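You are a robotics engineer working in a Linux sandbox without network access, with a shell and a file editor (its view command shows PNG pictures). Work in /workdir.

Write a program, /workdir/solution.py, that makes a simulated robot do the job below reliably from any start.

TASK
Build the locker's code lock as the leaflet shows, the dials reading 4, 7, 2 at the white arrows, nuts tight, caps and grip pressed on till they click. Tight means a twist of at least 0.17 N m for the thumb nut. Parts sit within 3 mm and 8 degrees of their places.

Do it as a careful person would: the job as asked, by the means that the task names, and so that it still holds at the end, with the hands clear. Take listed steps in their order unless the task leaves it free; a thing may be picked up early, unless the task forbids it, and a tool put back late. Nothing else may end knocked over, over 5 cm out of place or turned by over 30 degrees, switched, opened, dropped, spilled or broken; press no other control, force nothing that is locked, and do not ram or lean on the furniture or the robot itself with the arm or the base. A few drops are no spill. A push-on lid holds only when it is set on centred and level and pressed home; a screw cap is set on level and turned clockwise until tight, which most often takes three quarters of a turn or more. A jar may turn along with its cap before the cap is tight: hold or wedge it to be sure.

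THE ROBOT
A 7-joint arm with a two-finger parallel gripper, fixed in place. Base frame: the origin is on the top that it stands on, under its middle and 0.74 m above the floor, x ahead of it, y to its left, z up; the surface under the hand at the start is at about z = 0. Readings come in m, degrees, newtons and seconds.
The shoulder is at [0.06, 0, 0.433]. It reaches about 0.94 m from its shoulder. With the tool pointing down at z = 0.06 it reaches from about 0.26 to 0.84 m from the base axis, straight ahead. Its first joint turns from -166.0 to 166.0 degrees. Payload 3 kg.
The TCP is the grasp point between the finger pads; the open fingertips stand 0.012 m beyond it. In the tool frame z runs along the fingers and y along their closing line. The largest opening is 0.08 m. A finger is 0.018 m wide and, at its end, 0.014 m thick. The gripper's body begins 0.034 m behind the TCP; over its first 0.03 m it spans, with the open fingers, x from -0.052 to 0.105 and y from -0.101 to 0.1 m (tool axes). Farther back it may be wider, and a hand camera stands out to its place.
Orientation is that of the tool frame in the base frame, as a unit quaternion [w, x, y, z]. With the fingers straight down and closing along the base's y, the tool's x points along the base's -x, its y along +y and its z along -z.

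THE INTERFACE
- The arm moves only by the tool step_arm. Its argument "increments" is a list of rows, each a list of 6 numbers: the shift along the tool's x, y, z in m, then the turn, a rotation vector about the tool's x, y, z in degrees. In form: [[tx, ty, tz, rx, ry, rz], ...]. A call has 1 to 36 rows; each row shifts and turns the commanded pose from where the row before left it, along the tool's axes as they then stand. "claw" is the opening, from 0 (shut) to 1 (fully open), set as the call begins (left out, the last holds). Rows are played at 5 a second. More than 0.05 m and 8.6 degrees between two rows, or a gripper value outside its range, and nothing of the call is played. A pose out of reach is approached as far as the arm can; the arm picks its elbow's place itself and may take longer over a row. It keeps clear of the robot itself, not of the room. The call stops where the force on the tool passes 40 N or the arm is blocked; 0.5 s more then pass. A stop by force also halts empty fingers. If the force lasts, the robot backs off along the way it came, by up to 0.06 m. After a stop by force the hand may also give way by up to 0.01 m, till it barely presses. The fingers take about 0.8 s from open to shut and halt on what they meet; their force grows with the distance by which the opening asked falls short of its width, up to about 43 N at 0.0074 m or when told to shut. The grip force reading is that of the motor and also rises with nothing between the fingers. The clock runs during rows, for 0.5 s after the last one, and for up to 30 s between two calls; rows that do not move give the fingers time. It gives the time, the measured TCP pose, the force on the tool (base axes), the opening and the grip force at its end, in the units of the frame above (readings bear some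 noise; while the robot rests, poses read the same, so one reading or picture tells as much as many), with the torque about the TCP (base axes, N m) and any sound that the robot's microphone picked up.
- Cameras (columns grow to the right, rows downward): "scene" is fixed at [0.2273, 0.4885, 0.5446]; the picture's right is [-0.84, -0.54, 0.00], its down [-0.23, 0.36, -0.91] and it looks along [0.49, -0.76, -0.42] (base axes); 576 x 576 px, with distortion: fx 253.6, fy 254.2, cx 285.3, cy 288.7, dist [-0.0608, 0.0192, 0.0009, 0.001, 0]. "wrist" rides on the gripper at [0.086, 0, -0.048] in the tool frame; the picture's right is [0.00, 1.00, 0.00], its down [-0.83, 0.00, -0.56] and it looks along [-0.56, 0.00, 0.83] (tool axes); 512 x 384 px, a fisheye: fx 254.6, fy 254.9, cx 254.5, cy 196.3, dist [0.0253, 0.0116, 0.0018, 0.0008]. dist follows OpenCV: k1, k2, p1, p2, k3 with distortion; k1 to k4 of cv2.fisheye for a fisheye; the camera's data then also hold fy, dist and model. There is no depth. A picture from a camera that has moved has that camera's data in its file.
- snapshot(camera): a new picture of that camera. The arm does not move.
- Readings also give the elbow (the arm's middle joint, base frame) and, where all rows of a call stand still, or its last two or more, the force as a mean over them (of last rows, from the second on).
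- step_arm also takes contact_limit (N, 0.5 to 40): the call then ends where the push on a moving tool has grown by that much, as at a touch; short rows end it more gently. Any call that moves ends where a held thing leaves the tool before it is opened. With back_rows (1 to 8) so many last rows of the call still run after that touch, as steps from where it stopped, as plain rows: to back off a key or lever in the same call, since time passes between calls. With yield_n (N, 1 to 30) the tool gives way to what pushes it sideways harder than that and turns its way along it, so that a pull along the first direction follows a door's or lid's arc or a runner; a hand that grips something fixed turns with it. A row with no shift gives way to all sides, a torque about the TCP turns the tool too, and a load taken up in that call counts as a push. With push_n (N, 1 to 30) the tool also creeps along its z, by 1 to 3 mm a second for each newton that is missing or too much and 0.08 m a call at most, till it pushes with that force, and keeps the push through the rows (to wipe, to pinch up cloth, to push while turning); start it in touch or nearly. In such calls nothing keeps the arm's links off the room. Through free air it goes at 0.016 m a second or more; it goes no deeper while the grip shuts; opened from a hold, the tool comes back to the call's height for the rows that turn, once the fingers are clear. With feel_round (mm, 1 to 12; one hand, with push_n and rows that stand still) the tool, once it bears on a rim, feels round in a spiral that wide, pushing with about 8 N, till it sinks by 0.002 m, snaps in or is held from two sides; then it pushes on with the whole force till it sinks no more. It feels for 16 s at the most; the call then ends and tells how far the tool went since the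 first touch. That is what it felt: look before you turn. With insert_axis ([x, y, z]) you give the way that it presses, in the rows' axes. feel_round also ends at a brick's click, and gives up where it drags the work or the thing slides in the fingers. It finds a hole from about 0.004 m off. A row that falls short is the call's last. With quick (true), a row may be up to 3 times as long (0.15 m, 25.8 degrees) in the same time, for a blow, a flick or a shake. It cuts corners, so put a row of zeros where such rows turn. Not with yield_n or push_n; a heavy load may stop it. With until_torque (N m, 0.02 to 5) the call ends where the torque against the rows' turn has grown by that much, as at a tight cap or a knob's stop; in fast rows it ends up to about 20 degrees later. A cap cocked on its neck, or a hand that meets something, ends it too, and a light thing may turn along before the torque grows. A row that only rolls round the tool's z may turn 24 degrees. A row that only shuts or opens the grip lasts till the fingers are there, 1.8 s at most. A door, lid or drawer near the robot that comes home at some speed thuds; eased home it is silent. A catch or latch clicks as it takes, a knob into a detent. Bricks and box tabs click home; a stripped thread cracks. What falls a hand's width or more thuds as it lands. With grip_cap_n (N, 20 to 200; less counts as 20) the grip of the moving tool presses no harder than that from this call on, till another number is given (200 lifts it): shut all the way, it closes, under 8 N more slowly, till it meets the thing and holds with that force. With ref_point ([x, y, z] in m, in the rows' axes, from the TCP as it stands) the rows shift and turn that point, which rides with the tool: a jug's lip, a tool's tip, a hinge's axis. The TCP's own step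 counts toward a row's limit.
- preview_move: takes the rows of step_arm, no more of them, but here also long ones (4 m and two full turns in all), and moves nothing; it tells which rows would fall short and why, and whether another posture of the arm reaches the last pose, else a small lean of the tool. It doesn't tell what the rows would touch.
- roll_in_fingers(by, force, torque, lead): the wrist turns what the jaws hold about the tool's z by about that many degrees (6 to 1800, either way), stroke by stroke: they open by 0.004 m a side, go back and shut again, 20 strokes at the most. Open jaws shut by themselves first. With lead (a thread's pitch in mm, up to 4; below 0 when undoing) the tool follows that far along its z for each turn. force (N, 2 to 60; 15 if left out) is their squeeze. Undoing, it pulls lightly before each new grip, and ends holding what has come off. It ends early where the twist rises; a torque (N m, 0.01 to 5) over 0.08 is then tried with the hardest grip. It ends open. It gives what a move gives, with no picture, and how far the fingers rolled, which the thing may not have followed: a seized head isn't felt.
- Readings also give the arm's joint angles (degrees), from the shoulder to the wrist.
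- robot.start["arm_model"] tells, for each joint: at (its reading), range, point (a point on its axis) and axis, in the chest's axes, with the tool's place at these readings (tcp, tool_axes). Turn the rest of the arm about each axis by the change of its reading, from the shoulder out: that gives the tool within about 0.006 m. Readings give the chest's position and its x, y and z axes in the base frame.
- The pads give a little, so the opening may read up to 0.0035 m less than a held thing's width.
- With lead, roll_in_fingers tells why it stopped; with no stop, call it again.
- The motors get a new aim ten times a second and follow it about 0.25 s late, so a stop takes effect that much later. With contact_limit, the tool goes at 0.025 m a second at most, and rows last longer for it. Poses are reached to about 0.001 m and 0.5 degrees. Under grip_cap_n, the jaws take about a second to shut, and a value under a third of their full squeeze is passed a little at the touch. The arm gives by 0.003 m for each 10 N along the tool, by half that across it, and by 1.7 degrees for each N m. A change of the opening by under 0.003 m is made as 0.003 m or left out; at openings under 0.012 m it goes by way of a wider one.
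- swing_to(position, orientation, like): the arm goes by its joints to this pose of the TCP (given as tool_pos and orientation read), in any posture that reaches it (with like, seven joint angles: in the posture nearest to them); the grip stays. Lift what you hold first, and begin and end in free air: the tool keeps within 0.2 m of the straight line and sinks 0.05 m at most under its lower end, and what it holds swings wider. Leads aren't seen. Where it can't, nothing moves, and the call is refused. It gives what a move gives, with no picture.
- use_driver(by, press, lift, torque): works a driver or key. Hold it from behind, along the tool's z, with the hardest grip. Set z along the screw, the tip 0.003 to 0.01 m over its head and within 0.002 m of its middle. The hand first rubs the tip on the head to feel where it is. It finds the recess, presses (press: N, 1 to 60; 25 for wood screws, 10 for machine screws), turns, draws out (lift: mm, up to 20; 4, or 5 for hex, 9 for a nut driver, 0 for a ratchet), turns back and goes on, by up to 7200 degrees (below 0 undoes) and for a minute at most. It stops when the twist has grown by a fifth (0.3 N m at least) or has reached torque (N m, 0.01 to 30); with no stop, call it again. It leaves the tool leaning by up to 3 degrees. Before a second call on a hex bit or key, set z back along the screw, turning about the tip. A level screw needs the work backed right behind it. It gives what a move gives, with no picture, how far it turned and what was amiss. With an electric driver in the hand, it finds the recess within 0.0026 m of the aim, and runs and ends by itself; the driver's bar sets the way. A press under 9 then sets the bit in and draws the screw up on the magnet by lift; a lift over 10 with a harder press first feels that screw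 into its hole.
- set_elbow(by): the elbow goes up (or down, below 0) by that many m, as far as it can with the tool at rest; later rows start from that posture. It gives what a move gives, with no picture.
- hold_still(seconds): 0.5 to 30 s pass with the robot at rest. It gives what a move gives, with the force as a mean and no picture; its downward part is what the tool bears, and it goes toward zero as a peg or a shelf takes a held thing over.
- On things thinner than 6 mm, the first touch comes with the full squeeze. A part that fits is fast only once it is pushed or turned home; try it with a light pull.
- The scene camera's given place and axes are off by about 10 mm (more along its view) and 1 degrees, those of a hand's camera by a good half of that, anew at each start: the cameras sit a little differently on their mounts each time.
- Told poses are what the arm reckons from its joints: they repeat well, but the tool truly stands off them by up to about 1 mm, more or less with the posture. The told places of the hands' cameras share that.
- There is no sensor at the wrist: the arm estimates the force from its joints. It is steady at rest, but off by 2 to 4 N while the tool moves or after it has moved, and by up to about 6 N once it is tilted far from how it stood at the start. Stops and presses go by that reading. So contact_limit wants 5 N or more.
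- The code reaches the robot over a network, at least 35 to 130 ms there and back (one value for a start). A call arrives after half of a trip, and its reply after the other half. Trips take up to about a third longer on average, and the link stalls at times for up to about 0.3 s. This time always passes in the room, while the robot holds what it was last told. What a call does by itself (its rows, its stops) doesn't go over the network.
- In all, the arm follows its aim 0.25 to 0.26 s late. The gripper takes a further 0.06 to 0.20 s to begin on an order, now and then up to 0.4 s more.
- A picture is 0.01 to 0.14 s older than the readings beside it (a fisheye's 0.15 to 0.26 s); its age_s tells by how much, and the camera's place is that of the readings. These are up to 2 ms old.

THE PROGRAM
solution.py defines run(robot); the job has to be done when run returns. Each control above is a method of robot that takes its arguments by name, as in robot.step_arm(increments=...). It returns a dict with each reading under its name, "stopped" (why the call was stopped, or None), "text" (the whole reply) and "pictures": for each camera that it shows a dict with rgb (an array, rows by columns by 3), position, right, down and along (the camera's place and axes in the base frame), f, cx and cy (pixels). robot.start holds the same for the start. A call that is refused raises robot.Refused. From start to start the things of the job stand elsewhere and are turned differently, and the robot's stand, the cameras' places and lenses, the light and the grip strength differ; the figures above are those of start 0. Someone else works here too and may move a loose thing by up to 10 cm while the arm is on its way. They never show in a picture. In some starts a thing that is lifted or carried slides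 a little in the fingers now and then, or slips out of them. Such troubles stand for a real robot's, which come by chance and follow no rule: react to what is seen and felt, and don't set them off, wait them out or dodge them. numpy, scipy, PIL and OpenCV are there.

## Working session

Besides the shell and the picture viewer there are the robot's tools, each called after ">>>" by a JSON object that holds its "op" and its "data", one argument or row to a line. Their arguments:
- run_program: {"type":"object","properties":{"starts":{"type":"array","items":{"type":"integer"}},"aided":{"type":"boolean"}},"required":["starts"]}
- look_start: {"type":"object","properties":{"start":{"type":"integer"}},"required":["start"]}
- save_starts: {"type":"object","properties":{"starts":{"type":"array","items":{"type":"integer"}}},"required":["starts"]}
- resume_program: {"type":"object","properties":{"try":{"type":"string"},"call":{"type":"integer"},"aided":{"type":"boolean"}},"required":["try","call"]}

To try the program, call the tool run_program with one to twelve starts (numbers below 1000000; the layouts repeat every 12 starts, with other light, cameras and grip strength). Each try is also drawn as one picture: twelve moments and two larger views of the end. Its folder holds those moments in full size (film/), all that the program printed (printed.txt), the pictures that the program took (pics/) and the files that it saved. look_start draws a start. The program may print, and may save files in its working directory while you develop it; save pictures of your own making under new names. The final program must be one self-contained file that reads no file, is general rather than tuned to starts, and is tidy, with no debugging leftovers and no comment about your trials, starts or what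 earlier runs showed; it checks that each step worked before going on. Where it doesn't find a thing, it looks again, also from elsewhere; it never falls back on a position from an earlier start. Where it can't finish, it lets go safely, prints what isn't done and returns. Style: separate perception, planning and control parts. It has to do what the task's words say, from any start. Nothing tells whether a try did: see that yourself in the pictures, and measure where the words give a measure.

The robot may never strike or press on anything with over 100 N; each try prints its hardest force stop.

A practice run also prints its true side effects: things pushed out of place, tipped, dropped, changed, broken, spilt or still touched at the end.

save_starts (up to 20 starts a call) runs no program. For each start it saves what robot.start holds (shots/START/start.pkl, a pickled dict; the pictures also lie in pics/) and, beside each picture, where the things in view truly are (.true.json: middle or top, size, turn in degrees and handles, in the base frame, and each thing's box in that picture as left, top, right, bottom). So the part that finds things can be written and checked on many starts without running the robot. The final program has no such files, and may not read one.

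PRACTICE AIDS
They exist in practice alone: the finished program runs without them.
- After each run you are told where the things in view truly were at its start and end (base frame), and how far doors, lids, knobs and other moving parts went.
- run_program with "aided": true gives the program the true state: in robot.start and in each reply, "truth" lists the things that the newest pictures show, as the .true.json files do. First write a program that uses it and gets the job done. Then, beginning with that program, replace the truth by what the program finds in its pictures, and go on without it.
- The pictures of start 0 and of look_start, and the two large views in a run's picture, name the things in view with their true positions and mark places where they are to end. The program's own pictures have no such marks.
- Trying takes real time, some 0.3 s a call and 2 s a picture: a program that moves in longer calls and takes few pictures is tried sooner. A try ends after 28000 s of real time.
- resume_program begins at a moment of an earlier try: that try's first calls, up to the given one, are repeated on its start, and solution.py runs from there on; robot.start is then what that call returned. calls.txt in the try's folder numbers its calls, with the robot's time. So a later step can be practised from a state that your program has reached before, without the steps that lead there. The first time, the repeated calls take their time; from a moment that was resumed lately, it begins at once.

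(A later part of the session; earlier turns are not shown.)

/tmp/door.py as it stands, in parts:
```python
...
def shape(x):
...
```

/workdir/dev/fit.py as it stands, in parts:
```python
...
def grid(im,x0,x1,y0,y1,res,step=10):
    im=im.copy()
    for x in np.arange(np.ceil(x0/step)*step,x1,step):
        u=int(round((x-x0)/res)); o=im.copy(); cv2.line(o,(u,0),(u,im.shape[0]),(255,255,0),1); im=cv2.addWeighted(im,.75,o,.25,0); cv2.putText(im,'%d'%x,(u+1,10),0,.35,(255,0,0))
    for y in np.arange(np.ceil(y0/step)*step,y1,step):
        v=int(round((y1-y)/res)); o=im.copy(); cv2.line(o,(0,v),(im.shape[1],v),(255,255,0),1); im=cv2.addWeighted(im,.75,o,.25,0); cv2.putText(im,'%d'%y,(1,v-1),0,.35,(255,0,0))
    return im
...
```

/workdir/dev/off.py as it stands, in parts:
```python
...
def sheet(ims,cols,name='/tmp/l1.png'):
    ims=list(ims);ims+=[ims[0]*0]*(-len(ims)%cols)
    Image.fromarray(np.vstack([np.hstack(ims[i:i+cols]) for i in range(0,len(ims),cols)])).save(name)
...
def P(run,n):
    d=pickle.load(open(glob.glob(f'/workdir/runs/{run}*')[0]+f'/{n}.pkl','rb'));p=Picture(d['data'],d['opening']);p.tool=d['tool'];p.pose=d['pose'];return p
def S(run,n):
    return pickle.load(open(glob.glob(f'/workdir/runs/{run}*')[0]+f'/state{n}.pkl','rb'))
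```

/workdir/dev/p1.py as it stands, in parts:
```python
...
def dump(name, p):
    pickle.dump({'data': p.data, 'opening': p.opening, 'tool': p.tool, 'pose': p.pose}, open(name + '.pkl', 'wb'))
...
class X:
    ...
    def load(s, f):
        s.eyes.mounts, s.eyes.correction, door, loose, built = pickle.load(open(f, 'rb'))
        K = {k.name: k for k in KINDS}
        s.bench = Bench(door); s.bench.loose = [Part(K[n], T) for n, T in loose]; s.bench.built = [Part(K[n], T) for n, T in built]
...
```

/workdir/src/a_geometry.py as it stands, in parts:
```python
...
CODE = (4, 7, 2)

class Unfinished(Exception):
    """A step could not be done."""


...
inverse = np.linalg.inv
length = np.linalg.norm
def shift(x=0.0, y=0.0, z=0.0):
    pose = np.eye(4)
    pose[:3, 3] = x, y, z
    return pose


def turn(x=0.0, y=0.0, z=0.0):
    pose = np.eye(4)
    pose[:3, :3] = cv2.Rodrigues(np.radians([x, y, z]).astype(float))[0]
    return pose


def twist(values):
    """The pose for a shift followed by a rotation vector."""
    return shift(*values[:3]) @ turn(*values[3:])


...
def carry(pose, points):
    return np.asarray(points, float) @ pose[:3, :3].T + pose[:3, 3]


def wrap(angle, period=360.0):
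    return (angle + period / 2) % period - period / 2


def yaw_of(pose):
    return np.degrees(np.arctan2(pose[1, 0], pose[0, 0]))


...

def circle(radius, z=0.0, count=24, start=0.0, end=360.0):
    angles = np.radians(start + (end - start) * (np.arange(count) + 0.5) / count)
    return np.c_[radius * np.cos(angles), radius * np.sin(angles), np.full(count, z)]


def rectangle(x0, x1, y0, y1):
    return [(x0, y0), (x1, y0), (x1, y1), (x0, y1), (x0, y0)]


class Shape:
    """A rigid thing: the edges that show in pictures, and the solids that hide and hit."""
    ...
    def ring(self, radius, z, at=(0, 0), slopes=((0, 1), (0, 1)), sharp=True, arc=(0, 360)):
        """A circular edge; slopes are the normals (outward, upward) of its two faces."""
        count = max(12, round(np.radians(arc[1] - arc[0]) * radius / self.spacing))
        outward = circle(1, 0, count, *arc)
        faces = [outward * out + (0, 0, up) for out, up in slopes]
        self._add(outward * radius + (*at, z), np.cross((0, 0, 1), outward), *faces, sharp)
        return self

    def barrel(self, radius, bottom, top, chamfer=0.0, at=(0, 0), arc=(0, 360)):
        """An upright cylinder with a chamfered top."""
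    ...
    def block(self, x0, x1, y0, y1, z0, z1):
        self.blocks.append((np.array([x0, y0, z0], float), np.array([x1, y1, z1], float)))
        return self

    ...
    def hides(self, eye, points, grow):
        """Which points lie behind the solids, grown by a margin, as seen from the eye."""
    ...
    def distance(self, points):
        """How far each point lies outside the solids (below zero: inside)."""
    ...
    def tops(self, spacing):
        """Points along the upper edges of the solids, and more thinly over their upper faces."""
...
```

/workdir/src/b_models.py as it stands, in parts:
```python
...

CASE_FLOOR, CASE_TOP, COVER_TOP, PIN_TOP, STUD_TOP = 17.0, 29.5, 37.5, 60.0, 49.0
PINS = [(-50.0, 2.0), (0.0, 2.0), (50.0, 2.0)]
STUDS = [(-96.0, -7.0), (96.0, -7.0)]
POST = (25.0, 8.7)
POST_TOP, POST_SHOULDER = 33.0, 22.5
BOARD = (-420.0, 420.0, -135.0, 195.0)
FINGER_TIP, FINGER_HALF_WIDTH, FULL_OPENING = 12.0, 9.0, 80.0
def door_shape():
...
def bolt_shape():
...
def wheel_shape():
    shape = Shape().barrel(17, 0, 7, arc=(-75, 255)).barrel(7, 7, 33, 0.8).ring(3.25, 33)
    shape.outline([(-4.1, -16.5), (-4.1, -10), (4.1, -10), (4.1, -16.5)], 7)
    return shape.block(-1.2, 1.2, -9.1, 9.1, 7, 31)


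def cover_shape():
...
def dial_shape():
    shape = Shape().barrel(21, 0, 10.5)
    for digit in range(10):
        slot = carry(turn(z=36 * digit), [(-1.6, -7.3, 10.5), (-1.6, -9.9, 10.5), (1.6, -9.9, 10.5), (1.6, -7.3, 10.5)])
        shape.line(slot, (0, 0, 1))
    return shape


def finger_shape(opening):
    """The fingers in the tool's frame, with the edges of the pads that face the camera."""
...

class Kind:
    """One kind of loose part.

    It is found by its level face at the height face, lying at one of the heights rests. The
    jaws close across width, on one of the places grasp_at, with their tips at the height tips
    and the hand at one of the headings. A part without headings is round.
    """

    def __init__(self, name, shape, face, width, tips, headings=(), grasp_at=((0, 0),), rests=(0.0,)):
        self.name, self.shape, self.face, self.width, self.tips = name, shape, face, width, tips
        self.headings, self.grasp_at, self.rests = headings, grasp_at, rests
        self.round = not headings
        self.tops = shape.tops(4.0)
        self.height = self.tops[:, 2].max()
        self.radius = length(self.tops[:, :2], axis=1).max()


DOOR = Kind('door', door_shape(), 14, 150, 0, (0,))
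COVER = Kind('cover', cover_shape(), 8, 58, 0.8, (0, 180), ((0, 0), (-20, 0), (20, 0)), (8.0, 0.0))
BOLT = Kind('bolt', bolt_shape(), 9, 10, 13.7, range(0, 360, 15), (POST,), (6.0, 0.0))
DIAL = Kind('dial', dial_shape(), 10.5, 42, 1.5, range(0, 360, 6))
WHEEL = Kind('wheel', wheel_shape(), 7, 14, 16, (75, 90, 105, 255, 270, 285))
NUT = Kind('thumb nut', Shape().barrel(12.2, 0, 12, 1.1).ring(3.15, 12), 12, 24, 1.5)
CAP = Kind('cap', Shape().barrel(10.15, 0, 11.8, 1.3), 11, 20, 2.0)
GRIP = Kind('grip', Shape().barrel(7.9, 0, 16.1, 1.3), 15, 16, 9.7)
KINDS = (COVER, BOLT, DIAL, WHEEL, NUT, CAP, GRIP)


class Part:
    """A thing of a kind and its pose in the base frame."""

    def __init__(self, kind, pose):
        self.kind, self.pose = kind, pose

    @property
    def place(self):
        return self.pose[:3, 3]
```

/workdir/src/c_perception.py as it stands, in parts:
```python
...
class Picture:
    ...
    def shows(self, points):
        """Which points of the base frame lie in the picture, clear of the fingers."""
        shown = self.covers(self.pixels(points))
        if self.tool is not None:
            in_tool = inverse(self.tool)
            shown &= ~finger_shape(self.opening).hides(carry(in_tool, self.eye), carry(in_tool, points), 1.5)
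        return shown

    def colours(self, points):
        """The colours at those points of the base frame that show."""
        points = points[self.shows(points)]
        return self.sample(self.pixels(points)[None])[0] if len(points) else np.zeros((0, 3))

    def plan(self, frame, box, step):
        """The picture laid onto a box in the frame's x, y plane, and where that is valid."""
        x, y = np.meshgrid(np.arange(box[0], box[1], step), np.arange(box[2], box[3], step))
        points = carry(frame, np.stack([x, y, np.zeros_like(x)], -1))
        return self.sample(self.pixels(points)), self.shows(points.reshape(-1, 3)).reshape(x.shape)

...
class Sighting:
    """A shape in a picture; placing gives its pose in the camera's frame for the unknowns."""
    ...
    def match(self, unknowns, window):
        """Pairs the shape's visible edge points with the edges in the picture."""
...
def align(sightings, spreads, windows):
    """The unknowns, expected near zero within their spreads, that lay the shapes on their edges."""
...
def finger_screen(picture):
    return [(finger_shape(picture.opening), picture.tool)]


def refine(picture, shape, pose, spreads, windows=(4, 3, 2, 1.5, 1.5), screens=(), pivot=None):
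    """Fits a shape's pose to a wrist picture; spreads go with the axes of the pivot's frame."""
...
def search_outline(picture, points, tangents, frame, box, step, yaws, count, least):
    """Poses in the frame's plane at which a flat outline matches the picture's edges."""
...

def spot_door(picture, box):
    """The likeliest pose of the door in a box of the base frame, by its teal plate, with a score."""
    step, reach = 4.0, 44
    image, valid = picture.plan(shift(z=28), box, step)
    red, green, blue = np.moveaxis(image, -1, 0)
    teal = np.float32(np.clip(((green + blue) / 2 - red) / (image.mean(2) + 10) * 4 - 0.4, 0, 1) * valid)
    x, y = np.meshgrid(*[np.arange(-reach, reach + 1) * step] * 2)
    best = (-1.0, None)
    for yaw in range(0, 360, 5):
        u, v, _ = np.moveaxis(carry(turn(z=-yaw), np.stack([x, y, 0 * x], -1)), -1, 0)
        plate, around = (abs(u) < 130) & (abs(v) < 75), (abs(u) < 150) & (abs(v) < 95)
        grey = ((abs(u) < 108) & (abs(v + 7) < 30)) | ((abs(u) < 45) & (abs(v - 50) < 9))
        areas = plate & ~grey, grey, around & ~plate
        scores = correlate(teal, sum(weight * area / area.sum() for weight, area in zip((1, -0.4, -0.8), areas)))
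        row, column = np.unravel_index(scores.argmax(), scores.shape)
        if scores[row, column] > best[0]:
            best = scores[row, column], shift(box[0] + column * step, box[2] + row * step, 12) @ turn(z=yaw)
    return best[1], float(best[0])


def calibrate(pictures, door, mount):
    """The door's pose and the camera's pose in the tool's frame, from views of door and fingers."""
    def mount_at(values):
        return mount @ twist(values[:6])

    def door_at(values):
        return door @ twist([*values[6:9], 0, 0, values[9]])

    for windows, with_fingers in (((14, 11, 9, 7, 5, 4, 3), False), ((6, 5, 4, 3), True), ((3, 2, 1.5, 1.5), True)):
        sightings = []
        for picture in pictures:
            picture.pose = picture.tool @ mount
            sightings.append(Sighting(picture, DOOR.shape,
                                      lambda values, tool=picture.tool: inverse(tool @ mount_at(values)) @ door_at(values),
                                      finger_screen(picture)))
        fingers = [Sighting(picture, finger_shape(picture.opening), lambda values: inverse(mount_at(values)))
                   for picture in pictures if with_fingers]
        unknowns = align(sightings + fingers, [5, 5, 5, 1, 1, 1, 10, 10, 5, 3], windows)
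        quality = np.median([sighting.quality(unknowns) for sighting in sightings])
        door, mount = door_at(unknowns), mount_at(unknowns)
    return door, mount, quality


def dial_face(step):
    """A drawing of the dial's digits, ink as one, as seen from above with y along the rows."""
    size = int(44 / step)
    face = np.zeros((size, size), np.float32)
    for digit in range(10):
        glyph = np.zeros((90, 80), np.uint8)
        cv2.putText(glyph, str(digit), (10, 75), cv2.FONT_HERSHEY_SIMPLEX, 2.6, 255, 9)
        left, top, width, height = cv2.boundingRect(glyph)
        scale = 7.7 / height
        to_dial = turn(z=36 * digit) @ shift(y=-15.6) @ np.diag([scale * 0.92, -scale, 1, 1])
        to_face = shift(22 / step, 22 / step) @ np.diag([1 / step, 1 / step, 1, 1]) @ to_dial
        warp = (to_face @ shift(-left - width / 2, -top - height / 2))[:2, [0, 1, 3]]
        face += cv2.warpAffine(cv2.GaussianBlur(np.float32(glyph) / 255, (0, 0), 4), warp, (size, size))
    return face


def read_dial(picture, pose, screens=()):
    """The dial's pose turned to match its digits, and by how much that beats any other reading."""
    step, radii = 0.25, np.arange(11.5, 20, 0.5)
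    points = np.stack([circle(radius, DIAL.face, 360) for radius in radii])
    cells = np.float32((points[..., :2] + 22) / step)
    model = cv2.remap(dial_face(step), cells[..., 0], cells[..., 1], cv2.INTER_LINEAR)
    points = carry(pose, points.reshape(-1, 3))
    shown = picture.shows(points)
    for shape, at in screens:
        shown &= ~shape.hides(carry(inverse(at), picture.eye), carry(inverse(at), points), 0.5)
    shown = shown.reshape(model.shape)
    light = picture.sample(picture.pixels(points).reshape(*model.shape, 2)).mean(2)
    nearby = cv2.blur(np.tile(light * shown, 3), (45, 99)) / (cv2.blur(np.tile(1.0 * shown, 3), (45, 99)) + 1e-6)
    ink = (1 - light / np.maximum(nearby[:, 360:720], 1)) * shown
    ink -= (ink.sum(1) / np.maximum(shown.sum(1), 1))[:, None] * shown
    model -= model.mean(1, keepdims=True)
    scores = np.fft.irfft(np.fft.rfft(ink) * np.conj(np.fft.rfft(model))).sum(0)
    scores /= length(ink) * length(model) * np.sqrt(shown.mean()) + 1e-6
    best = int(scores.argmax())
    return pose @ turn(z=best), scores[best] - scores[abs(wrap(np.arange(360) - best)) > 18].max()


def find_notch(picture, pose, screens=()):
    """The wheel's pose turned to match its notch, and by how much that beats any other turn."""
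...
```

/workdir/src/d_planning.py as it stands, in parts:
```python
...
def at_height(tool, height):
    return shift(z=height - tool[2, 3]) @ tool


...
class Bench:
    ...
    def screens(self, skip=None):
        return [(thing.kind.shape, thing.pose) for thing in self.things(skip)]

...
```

```bash
cd /workdir && python3 - <<'E'
import glob,re
import numpy as np
for f in sorted(glob.glob('runs/018_start*/log.txt')):
    L=open(f).read().split('\n')
    for i,l in enumerate(L):
        m=re.match(r't \d+ r (\d+) h (\S+) lean (\S+) err (\S+) (\S+) (\S+) aside (\S+)',l)
        if m and (abs(float(m[7]))>100 or np.linalg.norm([float(m[k]) for k in (4,5,6)])>2 or not l.endswith('None')):
            print(f[9:16],l); 
            if 'elbow' in L[i+1]: print('       ',L[i+1][-75:]); print('       ',L[i+2])
E
python3 - <<'E'
import pickle
d=pickle.load(open('/workdir/shots/0/start.pkl','rb'))
print(d['arm_model'])
E
```

```text
start15 t 59 r 713 h 80 lean 0 err -0.92 1.56 -0.87 aside -64 [-3.2, 59.8, 22.0, 80.6, -27.3, 45.2, -65.9] None
         -0.08 0.08 0.16 aside -40 [3.1, 58.0, 13.8, 81.2, -17.3, 43.3, -71.0] None
            again 0.38 0.66 0.03 aside -41
{'at': [-22.48, 1.23, -0.43, 146.36, 0.04, 32.46, -22.97], 'range': [[-164.0, 164.0], [-99.0, 99.0], [-164.0, 164.0], [6.0, 174.0], [-164.0, 164.0], [-33.0, 179.0], [-209.0, 119.0]], 'point': [[0.06, 0.0, 0.0], [0.06, 0.0, 0.0], [0.0663, -0.0026, 0.316], [0.1422, -0.0347, 0.3142], [0.396, -0.142, 0.0342], [0.396, -0.142, 0.0342], [0.4769, -0.1762, -0.0728]], 'axis': [[0.0, 0.0, 1.0], [0.3824, 0.924, 0.0], [0.0198, -0.0082, 0.9998], [0.3893, 0.9211, -0.0002], [0.4937, -0.2088, -0.8442], [0.3898, 0.9209, 0.0002], [-0.0007, 0.0005, -1.0]], 'slides': [False, False, False, False, False, False, False], 'tcp': [0.4769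, -0.1762, -0.1728], 'tool_axes': [[-1.0, -0.0006, 0.0007], [-0.0006, 1.0, 0.0005], [-0.0007, 0.0005, -1.0]]}
```

```bash
cd /workdir && python3 - <<'E'
import re
s=open('src/c_perception.py').read()
old=s[s.index("def calibrate("):s.index("def dial_face(")]
new='''def calibrate(pictures, door, mount):
    """The door's pose and the camera's pose in the tool's frame, from views of door and fingers.

    The door is held at the height given until the fingers have been found.
    """
    def mount_at(values):
        return mount @ twist(values[:6])

    def door_at(values):
        return door @ twist([*values[6:9], 0, 0, values[9]])

    for windows, with_fingers, height_spread in (((14, 11, 9, 7, 5, 4, 3), False, 0.01), ((9, 7, 6, 5, 4, 3), True, 0.05),
                                                 ((3, 2, 1.5, 1.5), True, 5)):
        doors, fingers = [], []
        for picture in pictures:
            picture.pose = picture.tool @ mount
            doors.append(Sighting(picture, DOOR.shape,
                                  lambda values, tool=picture.tool: inverse(tool @ mount_at(values)) @ door_at(values),
                                  finger_screen(picture)))
            fingers.append(Sighting(picture, finger_shape(picture.opening), lambda values: inverse(mount_at(values))))
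        unknowns = align(doors + fingers * with_fingers, [5, 5, 5, 1, 1, 1, 10, 10, height_spread, 3], windows)
        quality = min(np.median([sighting.quality(unknowns) for sighting in group]) for group in (doors, fingers))
        door, mount = door_at(unknowns), mount_at(unknowns)
    return door, mount, quality


'''
open('src/c_perception.py','w').write(s.replace(old,new))
E
cat >> dev/off.py <<'E'
LAY=[(BOLT, -315, 120, 6, 0), (COVER, 260, 155, 8, 0), (WHEEL, -190, -40, 0, 50), (WHEEL, -190, 30, 0, -35), (WHEEL, -190, 100, 0, 100),
 (DIAL, 190, 60, 0, 20), (DIAL, 260, 60, 0, -80), (DIAL, 330, 60, 0, 130), (CAP, 190, -15, 0, 0), (CAP, 250, -15, 0, 0), (CAP, 310, -15, 0, 0),
 (NUT, -270, 40, 0, 0), (NUT, -335, 40, 0, 0), (GRIP, -270, -30, 0, 0)]
def C(s,n):
    door,mount,told=pickle.load(open('/workdir/dev/cal18.pkl','rb'))[s]
    p=P(f'018_start{s}',n);p.tool=p.told@inverse(told);p.pose=p.tool@mount;return p,door
E
cat > /tmp/a.py <<'E'
exec(open('/workdir/dev/off.py').read())
out={}
for s in range(12,24):
    m,c,door,_,_=S(f'018_start{s}',0)
    told=np.mean(m,0)
    pics=[P(f'018_start{s}',f'cal{i}') for i in range(6)]
    for p in pics: p.tool=p.told@inverse(told)
    t=time.time();d,mt,q=calibrate(pics,at_height(door,12),told);out[s]=d,mt,told
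print(time.time()-t)
pickle.dump(out,open('/workdir/dev/cal18.pkl','wb'))
ims=[]
for s in (12,15,16,18,19,21):
    for n in ('survey0','survey2'):
        p,door=C(s,n)
        im,v=p.plan(door@shift(z=8),(-440,-120,-150,210) if n=='survey0' else (120,440,-150,210),1.0)
        ims.append(np.uint8(np.clip(im*(0.4+0.6*v[...,None]),0,255))[::-1])
sheet(ims,4)
E
python3 /tmp/a.py
```

```text
1.0282771587371826
```

View /tmp/l1.png

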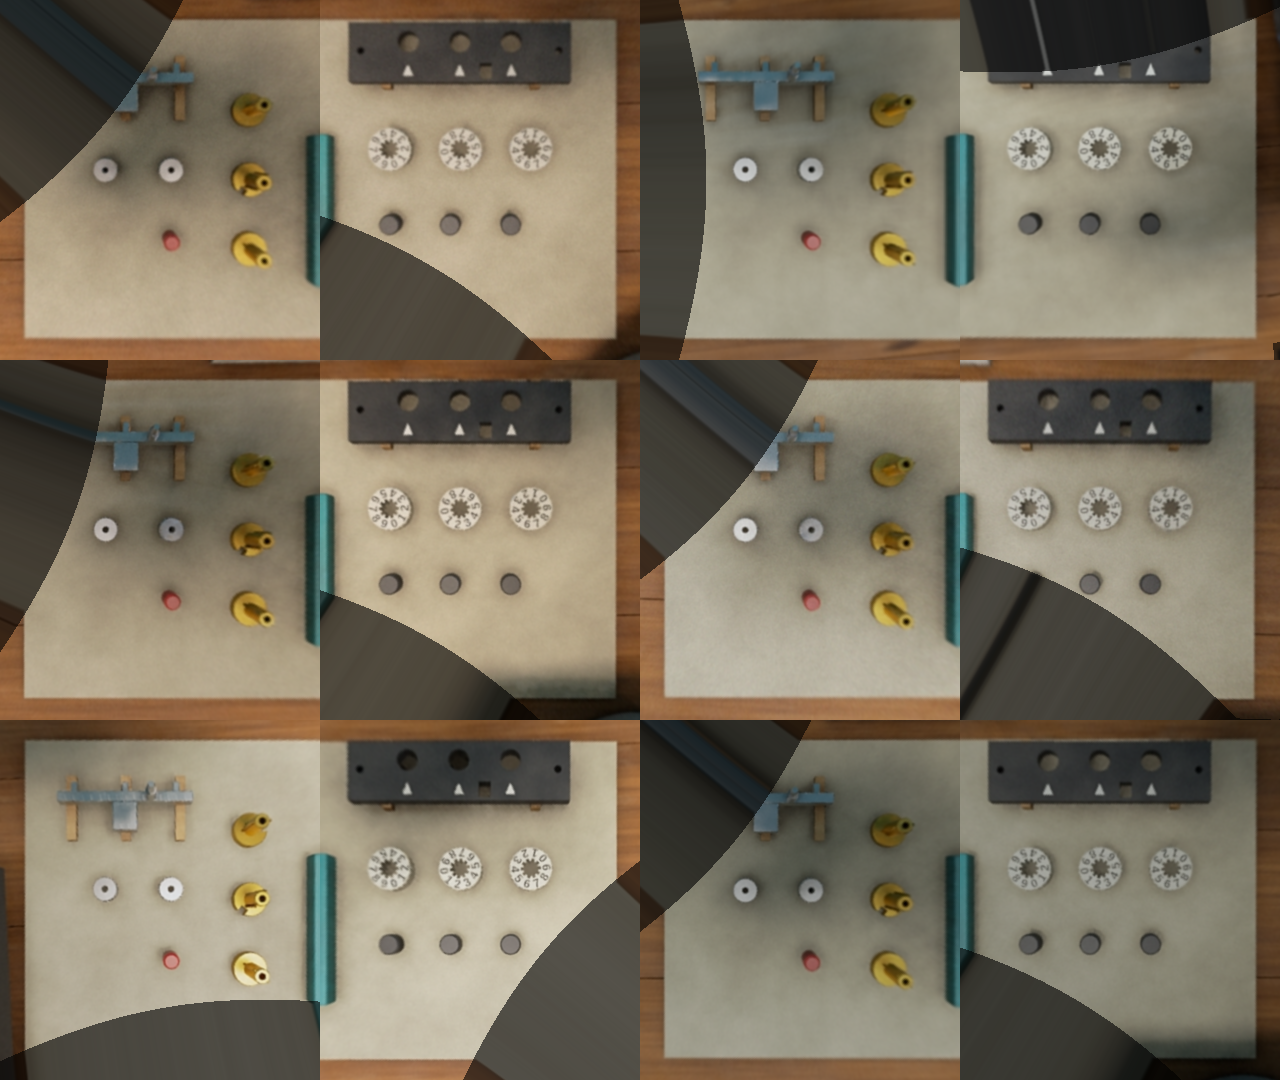

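```bash
cd /workdir && cat > /tmp/det.py <<'E'
exec(open('/workdir/dev/off.py').read())
def face_outline(kind):
    sh=kind.shape
    level=(abs(sh.points[:,2]-kind.face)<1.4)&(abs(sh.tangents[:,2])<0.1)
    return sh.points[level],sh.tangents[level]
def cands(p,kind,frame,box):
    big=kind.radius>50
    pts,tan=face_outline(kind)
    out=[]
    for rest in kind.rests[:1]:
        for T in search_outline(p,pts,tan,frame@shift(z=rest+kind.face),box,3.0 if big else 1.5,range(0,360,4) if big else (0,),2 if big else 6,0.15):
            T=T@shift(z=-kind.face)
            T,q=refine(p,kind.shape,T,(3,3,.5,.01,.01,3 if big else .001),(4,3,2,1.5))
            out.append((T,q))
    return out
def tint(p,kind,T):
    inner=carry(T,kind.shape.tops(3.0)*(0.8,0.8,1)) if kind.radius<50 else carry(T,kind.shape.tops(3.0))
    a=p.colours(inner);b=p.colours(carry(T,circle(kind.radius*1.3+12,0,40)))
    if len(a)==0 or len(b)==0: return np.ones(3)
    return np.median(a,0)/np.median(b,0)
rows=[]
from multiprocessing import Pool
def job(a):
    s,n=a
    cv2.setNumThreads(1)
    try:p,door=C(s,n)
    except Exception as e: return []
    out=[]
    for kind in KINDS:
        t=time.time()
        cs=cands(p,kind,door,(-430,430,-145,205))
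        for T,q in cs:
            L_=inverse(door)@T
            d=min(length(L_[:2,3]-(x,y)) for k,x,y,z,yaw in LAY if k is kind)
            out.append((s,n,kind.name,L_[:2,3],wrap(yaw_of(L_)),q,d,tint(p,kind,T),length(p.eye-T[:3,3]),time.time()-t))
    return out
with Pool(8) as pool: rows=sum(pool.map(job,[(s,n) for s in range(12,24) for n in ('survey0','survey1','survey2','near0','near1','near2','near3')]),[])
pickle.dump(rows,open('/tmp/rows.pkl','wb'))
for kind in KINDS:
    R=[r for r in rows if r[2]==kind.name]
    tp=[r for r in R if r[6]<5 and r[8]<380];fp=[r for r in R if r[6]>=5]
    print(kind.name,len(tp),len(fp),'time %.2f'%np.mean([r[9] for r in R]),'TP q',np.percentile([r[5] for r in tp],[0,5,25,50]),'d',np.percentile([r[6] for r in tp],[50,95]),'FP q',np.percentile([r[5] for r in fp],[50,90,99,100]))
    t=np.array([r[7] for r in tp]);f=np.c_[t.mean(1),t[:,0]/t[:,1],t[:,2]/t[:,1]]
    print('    light, r/g, b/g',np.percentile(f,[0,5,50,95,100],axis=0).T.round(2).tolist())
E
nproc; time python3 /tmp/det.py
```

```text
2
cover 29 117 time 2.26 TP q [0.77 0.78 0.87 0.91] d [0.9  1.29] FP q [0.43 0.63 0.72 0.74]
    light, r/g, b/g [[0.36, 0.37, 0.51, 0.78, 0.84], [0.69, 0.7, 0.95, 1.0, 1.02], [0.91, 0.93, 1.09, 1.53, 1.58]]
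bolt 12 156 time 2.06 TP q [0.79 0.79 0.81 0.83] d [1.27 1.49] FP q [0.32 0.44 0.5  0.53]
    light, r/g, b/g [[0.73, 0.74, 0.82, 0.94, 0.97], [0.7, 0.74, 0.82, 0.87, 0.88], [1.08, 1.08, 1.12, 1.2, 1.22]]
dial 90 385 time 1.11 TP q [0.43 0.63 0.7  0.74] d [0.49 1.52] FP q [0.32 0.49 0.81 0.88]
    light, r/g, b/g [[0.79, 0.98, 1.04, 1.15, 1.19], [0.92, 0.95, 0.98, 0.99, 1.0], [1.04, 1.05, 1.08, 1.11, 1.14]]
wheel 81 422 time 1.11 TP q [0.36 0.51 0.7  0.75] d [0.65 2.55] FP q [0.35 0.52 0.61 0.75]
    light, r/g, b/g [[0.5, 0.54, 0.67, 0.92, 1.07], [1.01, 1.04, 1.15, 1.28, 1.34], [0.28, 0.32, 0.44, 0.56, 0.81]]
thumb nut 66 436 time 1.04 TP q [0.49 0.53 0.63 0.7 ] d [0.53 1.66] FP q [0.37 0.55 0.67 0.77]
    light, r/g, b/g [[0.81, 0.85, 1.19, 1.51, 1.7], [0.92, 0.94, 0.96, 0.98, 1.0], [1.07, 1.1, 1.14, 1.18, 1.23]]
cap 68 430 time 0.98 TP q [0.44 0.6  0.95 0.97] d [0.62 3.35] FP q [0.5  0.64 0.72 0.84]
    light, r/g, b/g [[0.41, 0.42, 0.56, 0.65, 0.69], [0.95, 0.96, 1.0, 1.02, 1.03], [1.0, 1.04, 1.09, 1.13, 1.16]]
grip 14 490 time 0.93 TP q [0.88 0.89 0.93 0.95] d [1.22 1.97] FP q [0.56 0.73 0.83 0.87]
    light, r/g, b/g [[0.52, 0.54, 0.64, 0.78, 0.79], [1.47, 1.52, 2.12, 2.51, 2.57], [1.0, 1.01, 1.06, 1.1, 1.11]]
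real	1m48.913s
user	3m32.116s
sys	0m4.127s
```

```bash
cd /workdir && python3 - <<'E'
s=open('src/b_models.py').read()
old=s[s.index("class Kind:"):]
new='''class Kind:
    """One kind of thing.

    It is found by its level face at the height face, lying at one of the heights rests, when
    the share least of its edges shows and its lightness, redness and blueness lie within tints.
    The jaws close across width, on one of the places grasp_at, with their tips at the height
    tips and the hand at one of the headings and leans. A part without headings is round.
    """

    def __init__(self, name, shape, face, least=0.5, tints=(), rests=(0.0,),
                 width=0.0, tips=0.0, grasp_at=((0, 0),), headings=(), leans=(0,)):
        self.name, self.shape, self.face, self.least, self.tints, self.rests = name, shape, face, least, tints, rests
        self.width, self.tips, self.grasp_at, self.headings, self.leans = width, tips, grasp_at, headings, leans
        self.round = not headings
        self.tops = shape.tops(4.0)
        self.foot = self.tops * (1, 1, 0)
        self.height = self.tops[:, 2].max()
        self.radius = length(self.tops[:, :2], axis=1).max()
        self.long = self.radius > 50
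        cells = grid(-self.radius, self.radius, -self.radius, self.radius, 6.0 if self.long else 2.0, face)
        self.swatch = cells[shape.distance(cells - (0, 0, 3)) < -2]


DOOR = Kind('door', door_shape(), 13.5)
COVER = Kind('cover', cover_shape(), 8, 0.6, ((0, 0.75), (0.7, 1.15), (0.85, 1.5)), (8.0, 0.0),
             58, 0.8, ((0, 0), (-20, 0), (20, 0)), (0, 180), (0, 8, 16))
BOLT = Kind('bolt', bolt_shape(), 9, 0.58, ((0.4, 2.0), (0.5, 1.02), (1.0, 1.6)), (6.0, 0.0),
            10, 13.7, (POST,), range(0, 360, 15), (0, 8, 16))
DIAL = Kind('dial', dial_shape(), 10.5, 0.5, ((0.85, 2.0), (0.88, 1.04), (1.02, 1.3)), (0.0,),
            42, 1.5, ((0, 0),), range(0, 360, 6))
WHEEL = Kind('wheel', wheel_shape(), 7, 0.45, ((0.3, 1.4), (0.95, 1.6), (0.0, 0.85)), (0.0,),
             14, 16, ((0, 0),), (75, 90, 105, 255, 270, 285))
NUT = Kind('thumb nut', Shape().barrel(12.2, 0, 12, 1.1).ring(3.15, 12), 12, 0.48,
           ((0.6, 2.2), (0.85, 1.04), (1.03, 1.4)), (0.0,), 24, 1.5)
CAP = Kind('cap', Shape().barrel(10.15, 0, 11.8, 1.3), 11.5, 0.6, ((0, 0.78), (0.88, 1.12), (0.95, 1.3)), (0.0,), 20, 2.0)
GRIP = Kind('grip', Shape().barrel(7.9, 0, 16.1, 1.3), 15.8, 0.6, ((0.3, 1.2), (1.3, 9.0), (0.85, 1.4)), (0.0,), 16, 9.7)
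KINDS = (COVER, BOLT, WHEEL, DIAL, NUT, CAP, GRIP)
BATTENS = {BOLT: Kind('battens', Shape().block(-60, 60, -46, 22, 0, 6), 6),
           COVER: Kind('battens', Shape().block(-80, 80, -37, 37, 0, 8), 8)}


class Part:
    """A thing of a kind and its pose in the base frame."""

    def __init__(self, kind, pose):
        self.kind, self.pose = kind, pose

    @property
    def place(self):
        return self.pose[:3, 3]

    def overlaps(self, other):
        """Whether either thing stands well inside the other."""
        return any((one.kind.shape.distance(carry(inverse(one.pose) @ two.pose, two.kind.swatch - (0, 0, 4))) < -1).mean() > 0.1
                   for one, two in ((self, other), (other, self)))


class Step:
    """A step of the leaflet: a part of a kind goes to its seat on the door, entering at a height."""

    def __init__(self, name, kind, seat, entry):
        self.name, self.kind, self.seat = name, kind, seat
        self.rise = entry - seat[2, 3]


BOLT_SEAT = shift(0, -35, CASE_FLOOR)
SIDES = ('left', 'middle', 'right')
STEPS = [
    Step('the bolt', BOLT, BOLT_SEAT, CASE_TOP),
    *(Step(f'the {side} wheel', WHEEL, shift(*pin, CASE_FLOOR), PIN_TOP) for side, pin in zip(SIDES, PINS)),
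    Step('the cover', COVER, shift(0, -8, CASE_TOP), HUB_TOP),
    *(Step(f'the {side} nut', NUT, shift(*stud, COVER_TOP), STUD_TOP) for side, stud in zip(SIDES[::2], STUDS)),
    *(Step(f'the {side} dial', DIAL, shift(*pin, COVER_TOP) @ turn(z=-36 * digit), HUB_TOP)
      for side, pin, digit in zip(SIDES, PINS, CODE)),
    *(Step(f'the {side} cap', CAP, shift(*pin, HUB_TOP), PIN_TOP) for side, pin in zip(SIDES, PINS)),
    Step('the grip', GRIP, BOLT_SEAT @ shift(*POST, POST_SHOULDER), CASE_FLOOR + POST_TOP),
]


'''
s=s.replace(old,new).replace("CASE_FLOOR, CASE_TOP, COVER_TOP, PIN_TOP, STUD_TOP = 17.0, 29.5, 37.5, 60.0, 49.0","CASE_FLOOR, CASE_TOP, COVER_TOP, STUD_TOP, HUB_TOP, PIN_TOP = 17.0, 29.5, 37.5, 49.0, 50.0, 60.0").replace("BOARD = (-420.0, 420.0, -135.0, 195.0)","BOARD, BOARD_TOP = (-420.0, 420.0, -135.0, 195.0), 12.0")
open('src/b_models.py','w').write(s)
s=open('src/a_geometry.py').read()
s=s.replace('''def rectangle(x0''','''def grid(x0, x1, y0, y1, step, z=0.0):
    return np.array([(x, y, z) for x in np.arange(x0, x1 + 1e-6, step) for y in np.arange(y0, y1 + 1e-6, step)])


def rectangle(x0''')
s=s.replace('''def circle(''','''def levelled(pose):
    return shift(*pose[:3, 3]) @ turn(z=yaw_of(pose))


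def circle(''')
s=s.replace('''class Unfinished(Exception):
    """A step could not be done."""
''','''class Setback(Exception):
    """Something did not go as planned."""
''')
open('src/a_geometry.py','w').write(s)
s=open('src/c_perception.py').read()
s=s.replace('''def spot_door(''','''def unhidden(picture, points, screens):
    """Which points show in the picture, clear of the fingers and the screens."""
    shown = picture.shows(points)
    for shape, pose in screens:
        shown &= ~shape.hides(carry(inverse(pose), picture.eye), carry(inverse(pose), points), 0.5)
    return shown


def bare_board(picture, board, screens):
    """Points of the work board that show in the picture."""
    points = carry(board, grid(BOARD[0] + 8, BOARD[1], BOARD[2] + 8, BOARD[3], 15))
    return points[unhidden(picture, points, screens)]


def coloured_right(picture, part, ground):
    """Whether the part's face has its kind's colour, set against the board's points nearby."""
    apart = length(ground - part.place, axis=1)
    nearby = ground[np.argsort(np.where(apart > min(part.kind.radius, 40) + 8, apart, np.inf))[:80]]
    face, board = picture.colours(carry(part.pose, part.kind.swatch)), picture.colours(nearby)
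    if len(face) < 0.6 * len(part.kind.swatch) or len(board) < 10:
        return False
    red, green, blue = (np.median(face, 0) + 1) / (np.median(board, 0) + 1)
    tint = (red + green + blue) / 3, red / green, blue / green
    return all(low <= value <= high for value, (low, high) in zip(tint, part.kind.tints))


def fit_lying(picture, part, screens, windows=(4, 3, 2, 1.5)):
    """A part's pose fitted to the picture, keeping to the level on which it lies, and the fit's quality."""
    spreads = (3, 3, 0.6, 0.01, 0.01, 3 if part.kind.long else 0.001)
    return refine(picture, part.kind.shape, part.pose, spreads, windows, screens)


def spot_parts(picture, board, box, screens, kinds=KINDS, levels=None):
    """The parts that stand upright in a box of the board's frame, on their rests or on the levels given."""
    ground, found = bare_board(picture, board, screens), []
    for kind in kinds:
        edges = (abs(kind.shape.points[:, 2] - kind.face) < 1.4) & (abs(kind.shape.tangents[:, 2]) < 0.1)
        step, yaws, count = (3.0, range(0, 360, 4), 1) if kind.long else (1.5, (0,), 8)
        fits = []
        for rest in levels or kind.rests:
            for face in search_outline(picture, kind.shape.points[edges], kind.shape.tangents[edges],
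                                       board @ shift(z=rest + kind.face), box, step, yaws, count, 0.15):
                part = Part(kind, face @ shift(z=-kind.face))
                if coloured_right(picture, part, ground) and not any(part.overlaps(other) for other in found):
                    pose, quality = fit_lying(picture, part, screens)
                    fits.append((quality, Part(kind, pose)))
        for quality, part in sorted(fits, key=lambda fit: -fit[0]):
            if quality > kind.least and coloured_right(picture, part, ground) and not any(map(part.overlaps, found)):
                found.append(part)
    return found


def spot_door(''')
s=s.replace('''    shown = picture.shows(points)
    for shape, at in screens:
        shown &= ~shape.hides(carry(inverse(at), picture.eye), carry(inverse(at), points), 0.5)
    shown = shown.reshape(model.shape)
''','''    shown = unhidden(picture, points, screens).reshape(model.shape)
''').replace("shift(box[0] + column * step, box[2] + row * step, 12)","shift(box[0] + column * step, box[2] + row * step, BOARD_TOP)")
open('src/c_perception.py','w').write(s)
E
cat > /tmp/det.py <<'E'
exec(open('/workdir/dev/off.py').read())
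from multiprocessing import Pool
def job(a):
    s,n=a
    cv2.setNumThreads(1)
    try:p,door=C(s,n)
    except Exception as e: return []
    scr=[(DOOR.shape,door)]
    t=time.time();found=spot_parts(p,door,(-440,440,-155,215),scr);t=time.time()-t
    out=[('time',t)]
    used=set()
    for k,x,y,z,yaw in LAY:
        T=door@shift(x,y,z)@turn(z=yaw);d=p.eye-T[:3,3];slant=np.degrees(np.arctan2(length(d[:2]),d[2]))
        vis=unhidden(p,carry(T,k.tops),scr).all()
        m=[f for f in found if f.kind is k and length(f.place[:2]-T[:2,3])<6]
        if m:
            used.add(id(m[0]));f=m[0];e=mg=0
            if k is DIAL: T2,mg=read_dial(p,f.pose);e=wrap(yaw_of(T2)-yaw_of(T))
            elif k is WHEEL: T2,mg=find_notch(p,f.pose);e=wrap(yaw_of(T2)-yaw_of(T))
            elif k.long: e=wrap(yaw_of(f.pose)-yaw_of(T))
            out.append(('tp',s,n,k.name,length(d),slant,e,mg,f.place[2]-T[2,3]))
        elif vis: out.append(('fn',s,n,k.name,length(d),slant))
    for f in found:
        if id(f) not in used: out.append(('fp',s,n,f.kind.name,carry(inverse(door),f.place).round(),length(p.eye-f.place)))
    return out
with Pool(2) as pool: rows=sum(pool.map(job,[(s,n) for s in range(12,24) for n in ('survey0','survey1','survey2','near0','near1','near2','near3')]),[])
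pickle.dump(rows,open('/tmp/rows.pkl','wb'))
print('time',np.mean([r[1] for r in rows if r[0]=='time']),'tp',sum(r[0]=='tp' for r in rows))
for r in rows:
    if r[0]=='fp' or (r[0]=='fn' and r[4]<360 and r[5]<48): print(*[round(v) if isinstance(v,float) else v for v in r])
for k in ('dial','wheel'):
    R=np.array([r[4:8] for r in rows if r[0]=='tp' and r[3]==k])
    for name,sel in (('near',R[:,0]<220),('far',R[:,0]>=220)):
        ok=abs(R[:,2])<8
        print(k,name,(sel&ok).sum(),(sel&~ok).sum(),'margin ok',np.percentile(R[sel&ok,3],[0,10,50]),'bad',np.sort(R[sel&~ok,3])[-4:],'sd',R[sel&ok,2].std().round(1),R[sel&ok,2].mean().round(1))
for k in ('bolt','cover'):print(k,np.array([r[8] for r in rows if r[0]=='tp' and r[3]==k]).round())
E
time python3 /tmp/det.py
```

```text
time 3.738915108499073 tp 270
fn 12 survey0 thumb nut 254 10
fn 12 survey0 thumb nut 252 7
fn 12 survey0 grip 269 21
fp 12 survey0 cover [277. 157.   1.] 647
fn 12 survey1 cap 337 42
fp 12 survey1 cover [265. 156.   2.] 392
fp 12 survey1 bolt [10. 13.  6.] 250
fn 12 survey2 cap 278 23
fn 12 survey2 cap 263 14
fn 12 survey2 cap 262 12
fp 12 survey2 cover [261. 156.   2.] 282
fn 12 near2 wheel 155 27
fn 12 near2 thumb nut 156 28
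fn 12 near3 thumb nut 143 13
fn 12 near3 grip 162 31
fn 13 survey0 thumb nut 262 15
fn 13 survey0 thumb nut 253 1
fn 13 survey0 grip 270 20
fp 13 survey0 cover [232. 157.   0.] 635
fn 13 survey1 cap 349 44
fp 13 survey1 cover [266. 157.   2.] 419
fn 13 survey2 cap 287 24
fn 13 survey2 cap 271 15
fn 13 survey2 cap 268 12
fn 13 near0 cap 189 41
fn 13 near0 cap 160 27
fn 13 near0 cap 151 20
fn 13 near1 dial 152 22
fn 13 near1 dial 163 30
fn 13 near1 dial 199 45
fn 13 near1 cap 193 43
fn 13 near1 cap 199 45
fn 13 near2 wheel 165 31
fn 13 near2 thumb nut 163 30
fn 13 near2 grip 180 38
fn 13 near3 thumb nut 147 16
fn 13 near3 grip 169 33
fp 13 near3 dial [197.  60.   0.] 525
fn 14 survey0 thumb nut 267 13
fn 14 survey0 thumb nut 262 5
fn 14 survey0 grip 281 22
fp 14 survey0 cover [278. 157.   1.] 664
fn 14 survey1 cap 353 42
fn 14 survey2 cap 290 21
fn 14 survey2 cap 276 11
fn 14 survey2 cap 274 10
fp 14 survey2 cover [261. 156.   3.] 299
fn 14 near2 thumb nut 172 29
fn 14 near2 thumb nut 210 44
fn 14 near3 thumb nut 155 13
fn 14 near3 thumb nut 155 14
fp 14 near3 bolt [-315.  126.    1.] 181
fn 15 survey0 thumb nut 256 16
fn 15 survey0 thumb nut 247 2
fn 15 survey0 grip 264 21
fp 15 survey0 cover [216. 154.   8.] 617
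fp 15 survey0 cover [234. 158.   0.] 637
fp 15 survey0 bolt [-315.  124.    0.] 263
fp 15 survey0 dial [266.  60.  -0.] 655
fn 15 survey1 cap 348 45
fn 15 survey2 cap 282 24
fn 15 survey2 cap 266 15
fn 15 survey2 cap 263 13
fn 15 near0 cap 184 42
fn 15 near0 cap 156 28
fn 15 near0 cap 147 22
fn 15 near1 dial 150 24
fn 15 near1 dial 161 32
fn 15 near1 dial 198 46
fn 15 near1 cap 192 45
fn 15 near1 cap 198 46
fn 15 near2 thumb nut 159 30
fn 15 near2 grip 177 39
fp 15 near2 cover [-5. -8.  8.] 233
fn 15 near3 thumb nut 144 18
fn 15 near3 grip 167 35
fp 15 near3 cover [268. 156.   8.] 601
fp 15 near3 dial [201.  60.   0.] 530
fp 15 near3 dial [275.  60.   0.] 602
fn 16 survey0 thumb nut 254 14
fn 16 survey0 thumb nut 246 1
fn 16 survey0 grip 264 21
fn 16 survey1 cap 339 44
fn 16 survey2 cap 276 23
fn 16 survey2 cap 260 12
fn 16 survey2 cap 258 10
fp 16 survey2 cover [260. 157.   2.] 286
fn 16 near2 thumb nut 158 31
fn 16 near3 wheel 183 42
fn 16 near3 thumb nut 142 17
fn 16 near3 grip 160 32
fp 16 near3 wheel [-195.   34.   -0.] 180
fn 17 survey0 thumb nut 255 12
fn 17 survey0 thumb nut 250 5
fn 17 survey0 grip 269 22
fp 17 survey0 cover [277. 157.   1.] 656
fn 17 survey1 cap 342 43
fp 17 survey1 cover [265. 156.   3.] 400
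fn 17 survey2 cap 279 22
fn 17 survey2 cap 264 12
fn 17 survey2 cap 263 10
fp 17 survey2 cover [260. 157.   2.] 289
fn 17 near2 thumb nut 162 30
fn 17 near2 thumb nut 202 46
fn 17 near3 thumb nut 144 16
fn 17 near3 grip 162 31
fn 18 survey0 wheel 267 30
fn 18 survey0 thumb nut 238 13
fn 18 survey0 thumb nut 234 6
fn 18 survey0 grip 253 23
fp 18 survey0 cover [277. 157.   1.] 647
fn 18 survey1 cap 323 44
fp 18 survey1 cover [265. 156.   2.] 376
fn 18 survey2 cap 233 5
fn 18 survey2 cap 236 11
fp 18 survey2 cover [260. 158.   2.] 281
fn 18 near3 thumb nut 127 17
fp 18 near3 cover [204. 153.   8.] 537
fp 18 near3 bolt [-315.  125.    2.] 150
fn 19 survey0 bolt 265 22
fn 19 survey0 thumb nut 254 6
fn 19 survey0 thumb nut 256 10
fn 19 survey0 grip 259 13
fn 19 survey1 wheel 329 43
fn 19 survey1 dial 315 40
fn 19 survey1 cap 306 38
fp 19 survey1 cover [264. 158.   2.] 394
fn 19 survey2 cap 275 28
fn 19 survey2 cap 252 16
fn 19 survey2 cap 242 4
fp 19 survey2 cover [259. 157.   3.] 291
fp 19 survey2 wheel [-176.  -38.    0.] 552
fp 19 survey2 wheel [-176.   29.    0.] 552
fn 19 near0 dial 144 23
fn 19 near0 cap 176 41
fn 19 near0 cap 145 24
fp 19 near1 dial [-25.  54.  -0.] 267
fp 19 near1 dial [-346.   47.    0.] 568
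fn 19 near2 thumb nut 158 33
fn 19 near2 grip 165 37
fp 19 near2 bolt [-320.  126.    1.] 216
fn 19 near3 thumb nut 136 15
fn 19 near3 thumb nut 135 14
fn 20 survey0 thumb nut 250 15
fn 20 survey0 thumb nut 242 3
fn 20 survey0 grip 256 19
fp 20 survey0 bolt [-314.  124.    1.] 261
fp 20 survey0 dial [268.  61.  -0.] 648
fn 20 survey1 cap 337 44
fn 20 survey2 cap 267 26
fn 20 survey2 cap 296 36
fn 20 survey2 cap 334 44
fp 20 survey2 cover [265. 157.   2.] 328
fn 20 near0 dial 143 23
fn 20 near0 cap 180 43
fn 20 near0 cap 149 28
fn 20 near0 cap 138 18
fp 20 near0 wheel [-168.   97.   -0.] 497
fn 20 near1 cap 182 43
fn 20 near1 cap 186 45
fn 20 near2 wheel 153 31
fn 20 near2 thumb nut 157 34
fn 20 near2 grip 172 40
fn 20 near3 thumb nut 137 17
fn 20 near3 grip 156 33
fn 21 survey0 thumb nut 253 13
fn 21 survey0 thumb nut 248 6
fn 21 survey0 grip 268 23
fn 21 survey1 cap 340 43
fp 21 survey1 cover [267. 156.   3.] 399
fn 21 survey2 cap 277 22
fn 21 survey2 cap 262 12
fn 21 survey2 cap 261 11
fp 21 survey2 cover [260. 157.   2.] 287
fp 21 survey2 dial [25. 55. -0.] 367
fn 21 near2 thumb nut 159 30
fn 21 near2 thumb nut 199 46
fn 21 near3 thumb nut 142 14
fn 21 near3 thumb nut 142 14
fp 21 near3 bolt [-316.  125.    1.] 167
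fn 22 survey0 thumb nut 258 14
fn 22 survey0 thumb nut 251 5
fn 22 survey0 grip 273 23
fp 22 survey0 cover [277. 157.   0.] 663
fn 22 survey1 cap 348 44
fp 22 survey1 cover [265. 156.   2.] 404
fn 22 survey2 cap 279 21
fn 22 survey2 cap 265 11
fn 22 survey2 cap 264 10
fp 22 survey2 cover [261. 157.   2.] 292
fn 22 near0 cap 143 10
fn 22 near2 wheel 141 8
fn 22 near2 thumb nut 163 31
fn 22 near2 thumb nut 203 46
fn 22 near3 thumb nut 146 15
fn 22 near3 thumb nut 146 15
fp 22 near3 bolt [-315.  126.    1.] 175
fn 23 survey0 thumb nut 263 13
fn 23 survey0 thumb nut 257 4
fn 23 survey0 grip 277 22
fn 23 survey1 cap 351 43
fp 23 survey1 cover [265. 156.   3.] 408
fp 23 survey1 bolt [-16.  13.   6.] 256
fp 23 survey1 dial [317.  60.   0.] 439
fn 23 survey2 cap 287 22
fn 23 survey2 cap 272 12
fn 23 survey2 cap 270 9
fp 23 survey2 cover [260. 157.   2.] 296
fn 23 near2 thumb nut 169 30
fn 23 near2 thumb nut 208 45
fn 23 near3 thumb nut 151 12
fn 23 near3 thumb nut 152 15
fp 23 near3 bolt [-315.  125.    1.] 177
dial near 38 2 margin ok [0.   0.03 0.12] bad [0.01 0.02] sd 0.4 -0.2
dial far 68 16 margin ok [0.   0.02 0.1 ] bad [0.01 0.01 0.02 0.02] sd 0.6 -0.1
wheel near 29 20 margin ok [0.   0.04 0.06] bad [0.08 0.08 0.09 0.09] sd 3.4 0.8
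wheel far 18 21 margin ok [0.   0.02 0.06] bad [0.09 0.09 0.09 0.1 ] sd 1.5 -1.4
bolt [ 0.  0.  0.  0.  0.  0. -0. -4.  0.  1.  0. -0.]
cover [-0. -0. -1. -0. -0. -0. -0.  0.  0. -1. -0. -0.  0. -5. -0.  0. -0. -0. -0. -1. -0. -0. -0. -0. -0. -0. -0. -0. -1. -1. -0. -0. -0.  0. -0.  0. -0. -0. -0.
 -1. -0. -0. -0. -1. -0. -0.]
numpy/_core/fromnumeric.py:3860: RuntimeWarning: Mean of empty slice.
  return _methods._mean(a, axis=axis, dtype=dtype,
numpy/_core/_methods.py:136: RuntimeWarning: invalid value encountered in divide
  ret = um.true_divide(
numpy/_core/fromnumeric.py:3860: RuntimeWarning: Mean of empty slice.
  return _methods._mean(a, axis=axis, dtype=dtype,
numpy/_core/_methods.py:136: RuntimeWarning: invalid value encountered in divide
  ret = um.true_divide(

real	2m50.322s
user	5m27.375s
sys	0m3.455s
```

```bash
cd /workdir && python3 - <<'E'
s=open('src/b_models.py').read()
s=s.replace("shape.distance(cells - (0, 0, 3)) < -2]","shape.distance(cells - (0, 0, 4)) < -2]")
old=s[s.index("    def overlaps"):s.index("class Step")]
new='''    def overlaps(self, other):
        """Whether the two things take up the same ground."""
        for one, two in ((self, other), (other, self)):
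            points = carry(inverse(one.pose) @ two.pose, two.kind.swatch) * (1, 1, 0) + (0, 0, 3)
            if (one.kind.shape.distance(points) < -1).mean() > 0.1:
                return True
        return False


'''
s=s.replace(old,new)
open('src/b_models.py','w').write(s)
s=open('src/c_perception.py').read()
old=s[s.index("def coloured_right"):s.index("def fit_lying")]
new='''def in_view(picture, part, screens):
    """Whether the part shows nearly whole, and from near and high enough to be judged."""
    sight = picture.eye - part.place
    shown = unhidden(picture, carry(part.pose, part.kind.swatch), screens).mean()
    return length(sight) < 380 and sight[2] > 0.66 * length(sight) and shown > 0.85


def coloured_right(picture, part, ground):
    """Whether the part's face has its kind's colour, set against the board's points nearby."""
    apart = length(ground - part.place, axis=1)
    nearby = ground[np.argsort(np.where(apart > min(part.kind.radius, 40) + 8, apart, np.inf))[:80]]
    face, board = picture.colours(carry(part.pose, part.kind.swatch)), picture.colours(nearby)
    if min(len(face), len(board)) < 10:
        return False
    red, green, blue = (np.median(face, 0) + 1) / (np.median(board, 0) + 1)
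    tint = (red + green + blue) / 3, red / green, blue / green
    return all(low <= value <= high for value, (low, high) in zip(tint, part.kind.tints))


'''
s=s.replace(old,new)
old=s[s.index("def spot_parts"):s.index("def spot_door")]
new='''def spot_parts(picture, board, box, screens, kinds=KINDS, levels=None):
    """The parts that stand upright in a box of the board's frame, on their rests or on the levels given."""
    ground, found = bare_board(picture, board, screens), []

    def likely(part):
        return in_view(picture, part, screens) and coloured_right(picture, part, ground) and not any(map(part.overlaps, found))

    for kind in kinds:
        edges = (abs(kind.shape.points[:, 2] - kind.face) < 1.4) & (abs(kind.shape.tangents[:, 2]) < 0.1)
        step, yaws, count = (3.0, range(0, 360, 4), 2) if kind.long else (1.5, (0,), 12)
        guesses = [Part(kind, face @ shift(z=-kind.face)) for rest in levels or kind.rests
                   for face in search_outline(picture, kind.shape.points[edges], kind.shape.tangents[edges],
                                              board @ shift(z=rest + kind.face), box, step, yaws, count, 0.15)]
        fits = [fit_lying(picture, part, screens) for part in guesses if likely(part)]
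        for pose, quality in sorted(fits, key=lambda fit: -fit[1]):
            if quality > kind.least and likely(Part(kind, pose)):
                found.append(Part(kind, pose))
    return found


'''
s=s.replace(old,new)
open('src/c_perception.py','w').write(s)
E
cat > /tmp/a.py <<'E'
exec(open('/workdir/dev/off.py').read())
ims=[]
for s,n in ((12,'near2'),(14,'near2'),(16,'near2'),(18,'near2'),(19,'near2'),(22,'near2')):
    p,door=C(s,n)
    for k,x,y,z,yaw in LAY[2:5]:
        T=door@shift(x,y,z)@turn(z=yaw)
        T,q=fit_lying(p,Part(k,T),[])
        im,v=p.plan(T@shift(z=7),(-25,25,-25,25),0.25)
        ims.append(np.uint8(np.clip(im*(0.4+0.6*v[...,None]),0,255))[::-1])
sheet(ims,6)
E
python3 /tmp/a.py
```

```text
(no output)
```

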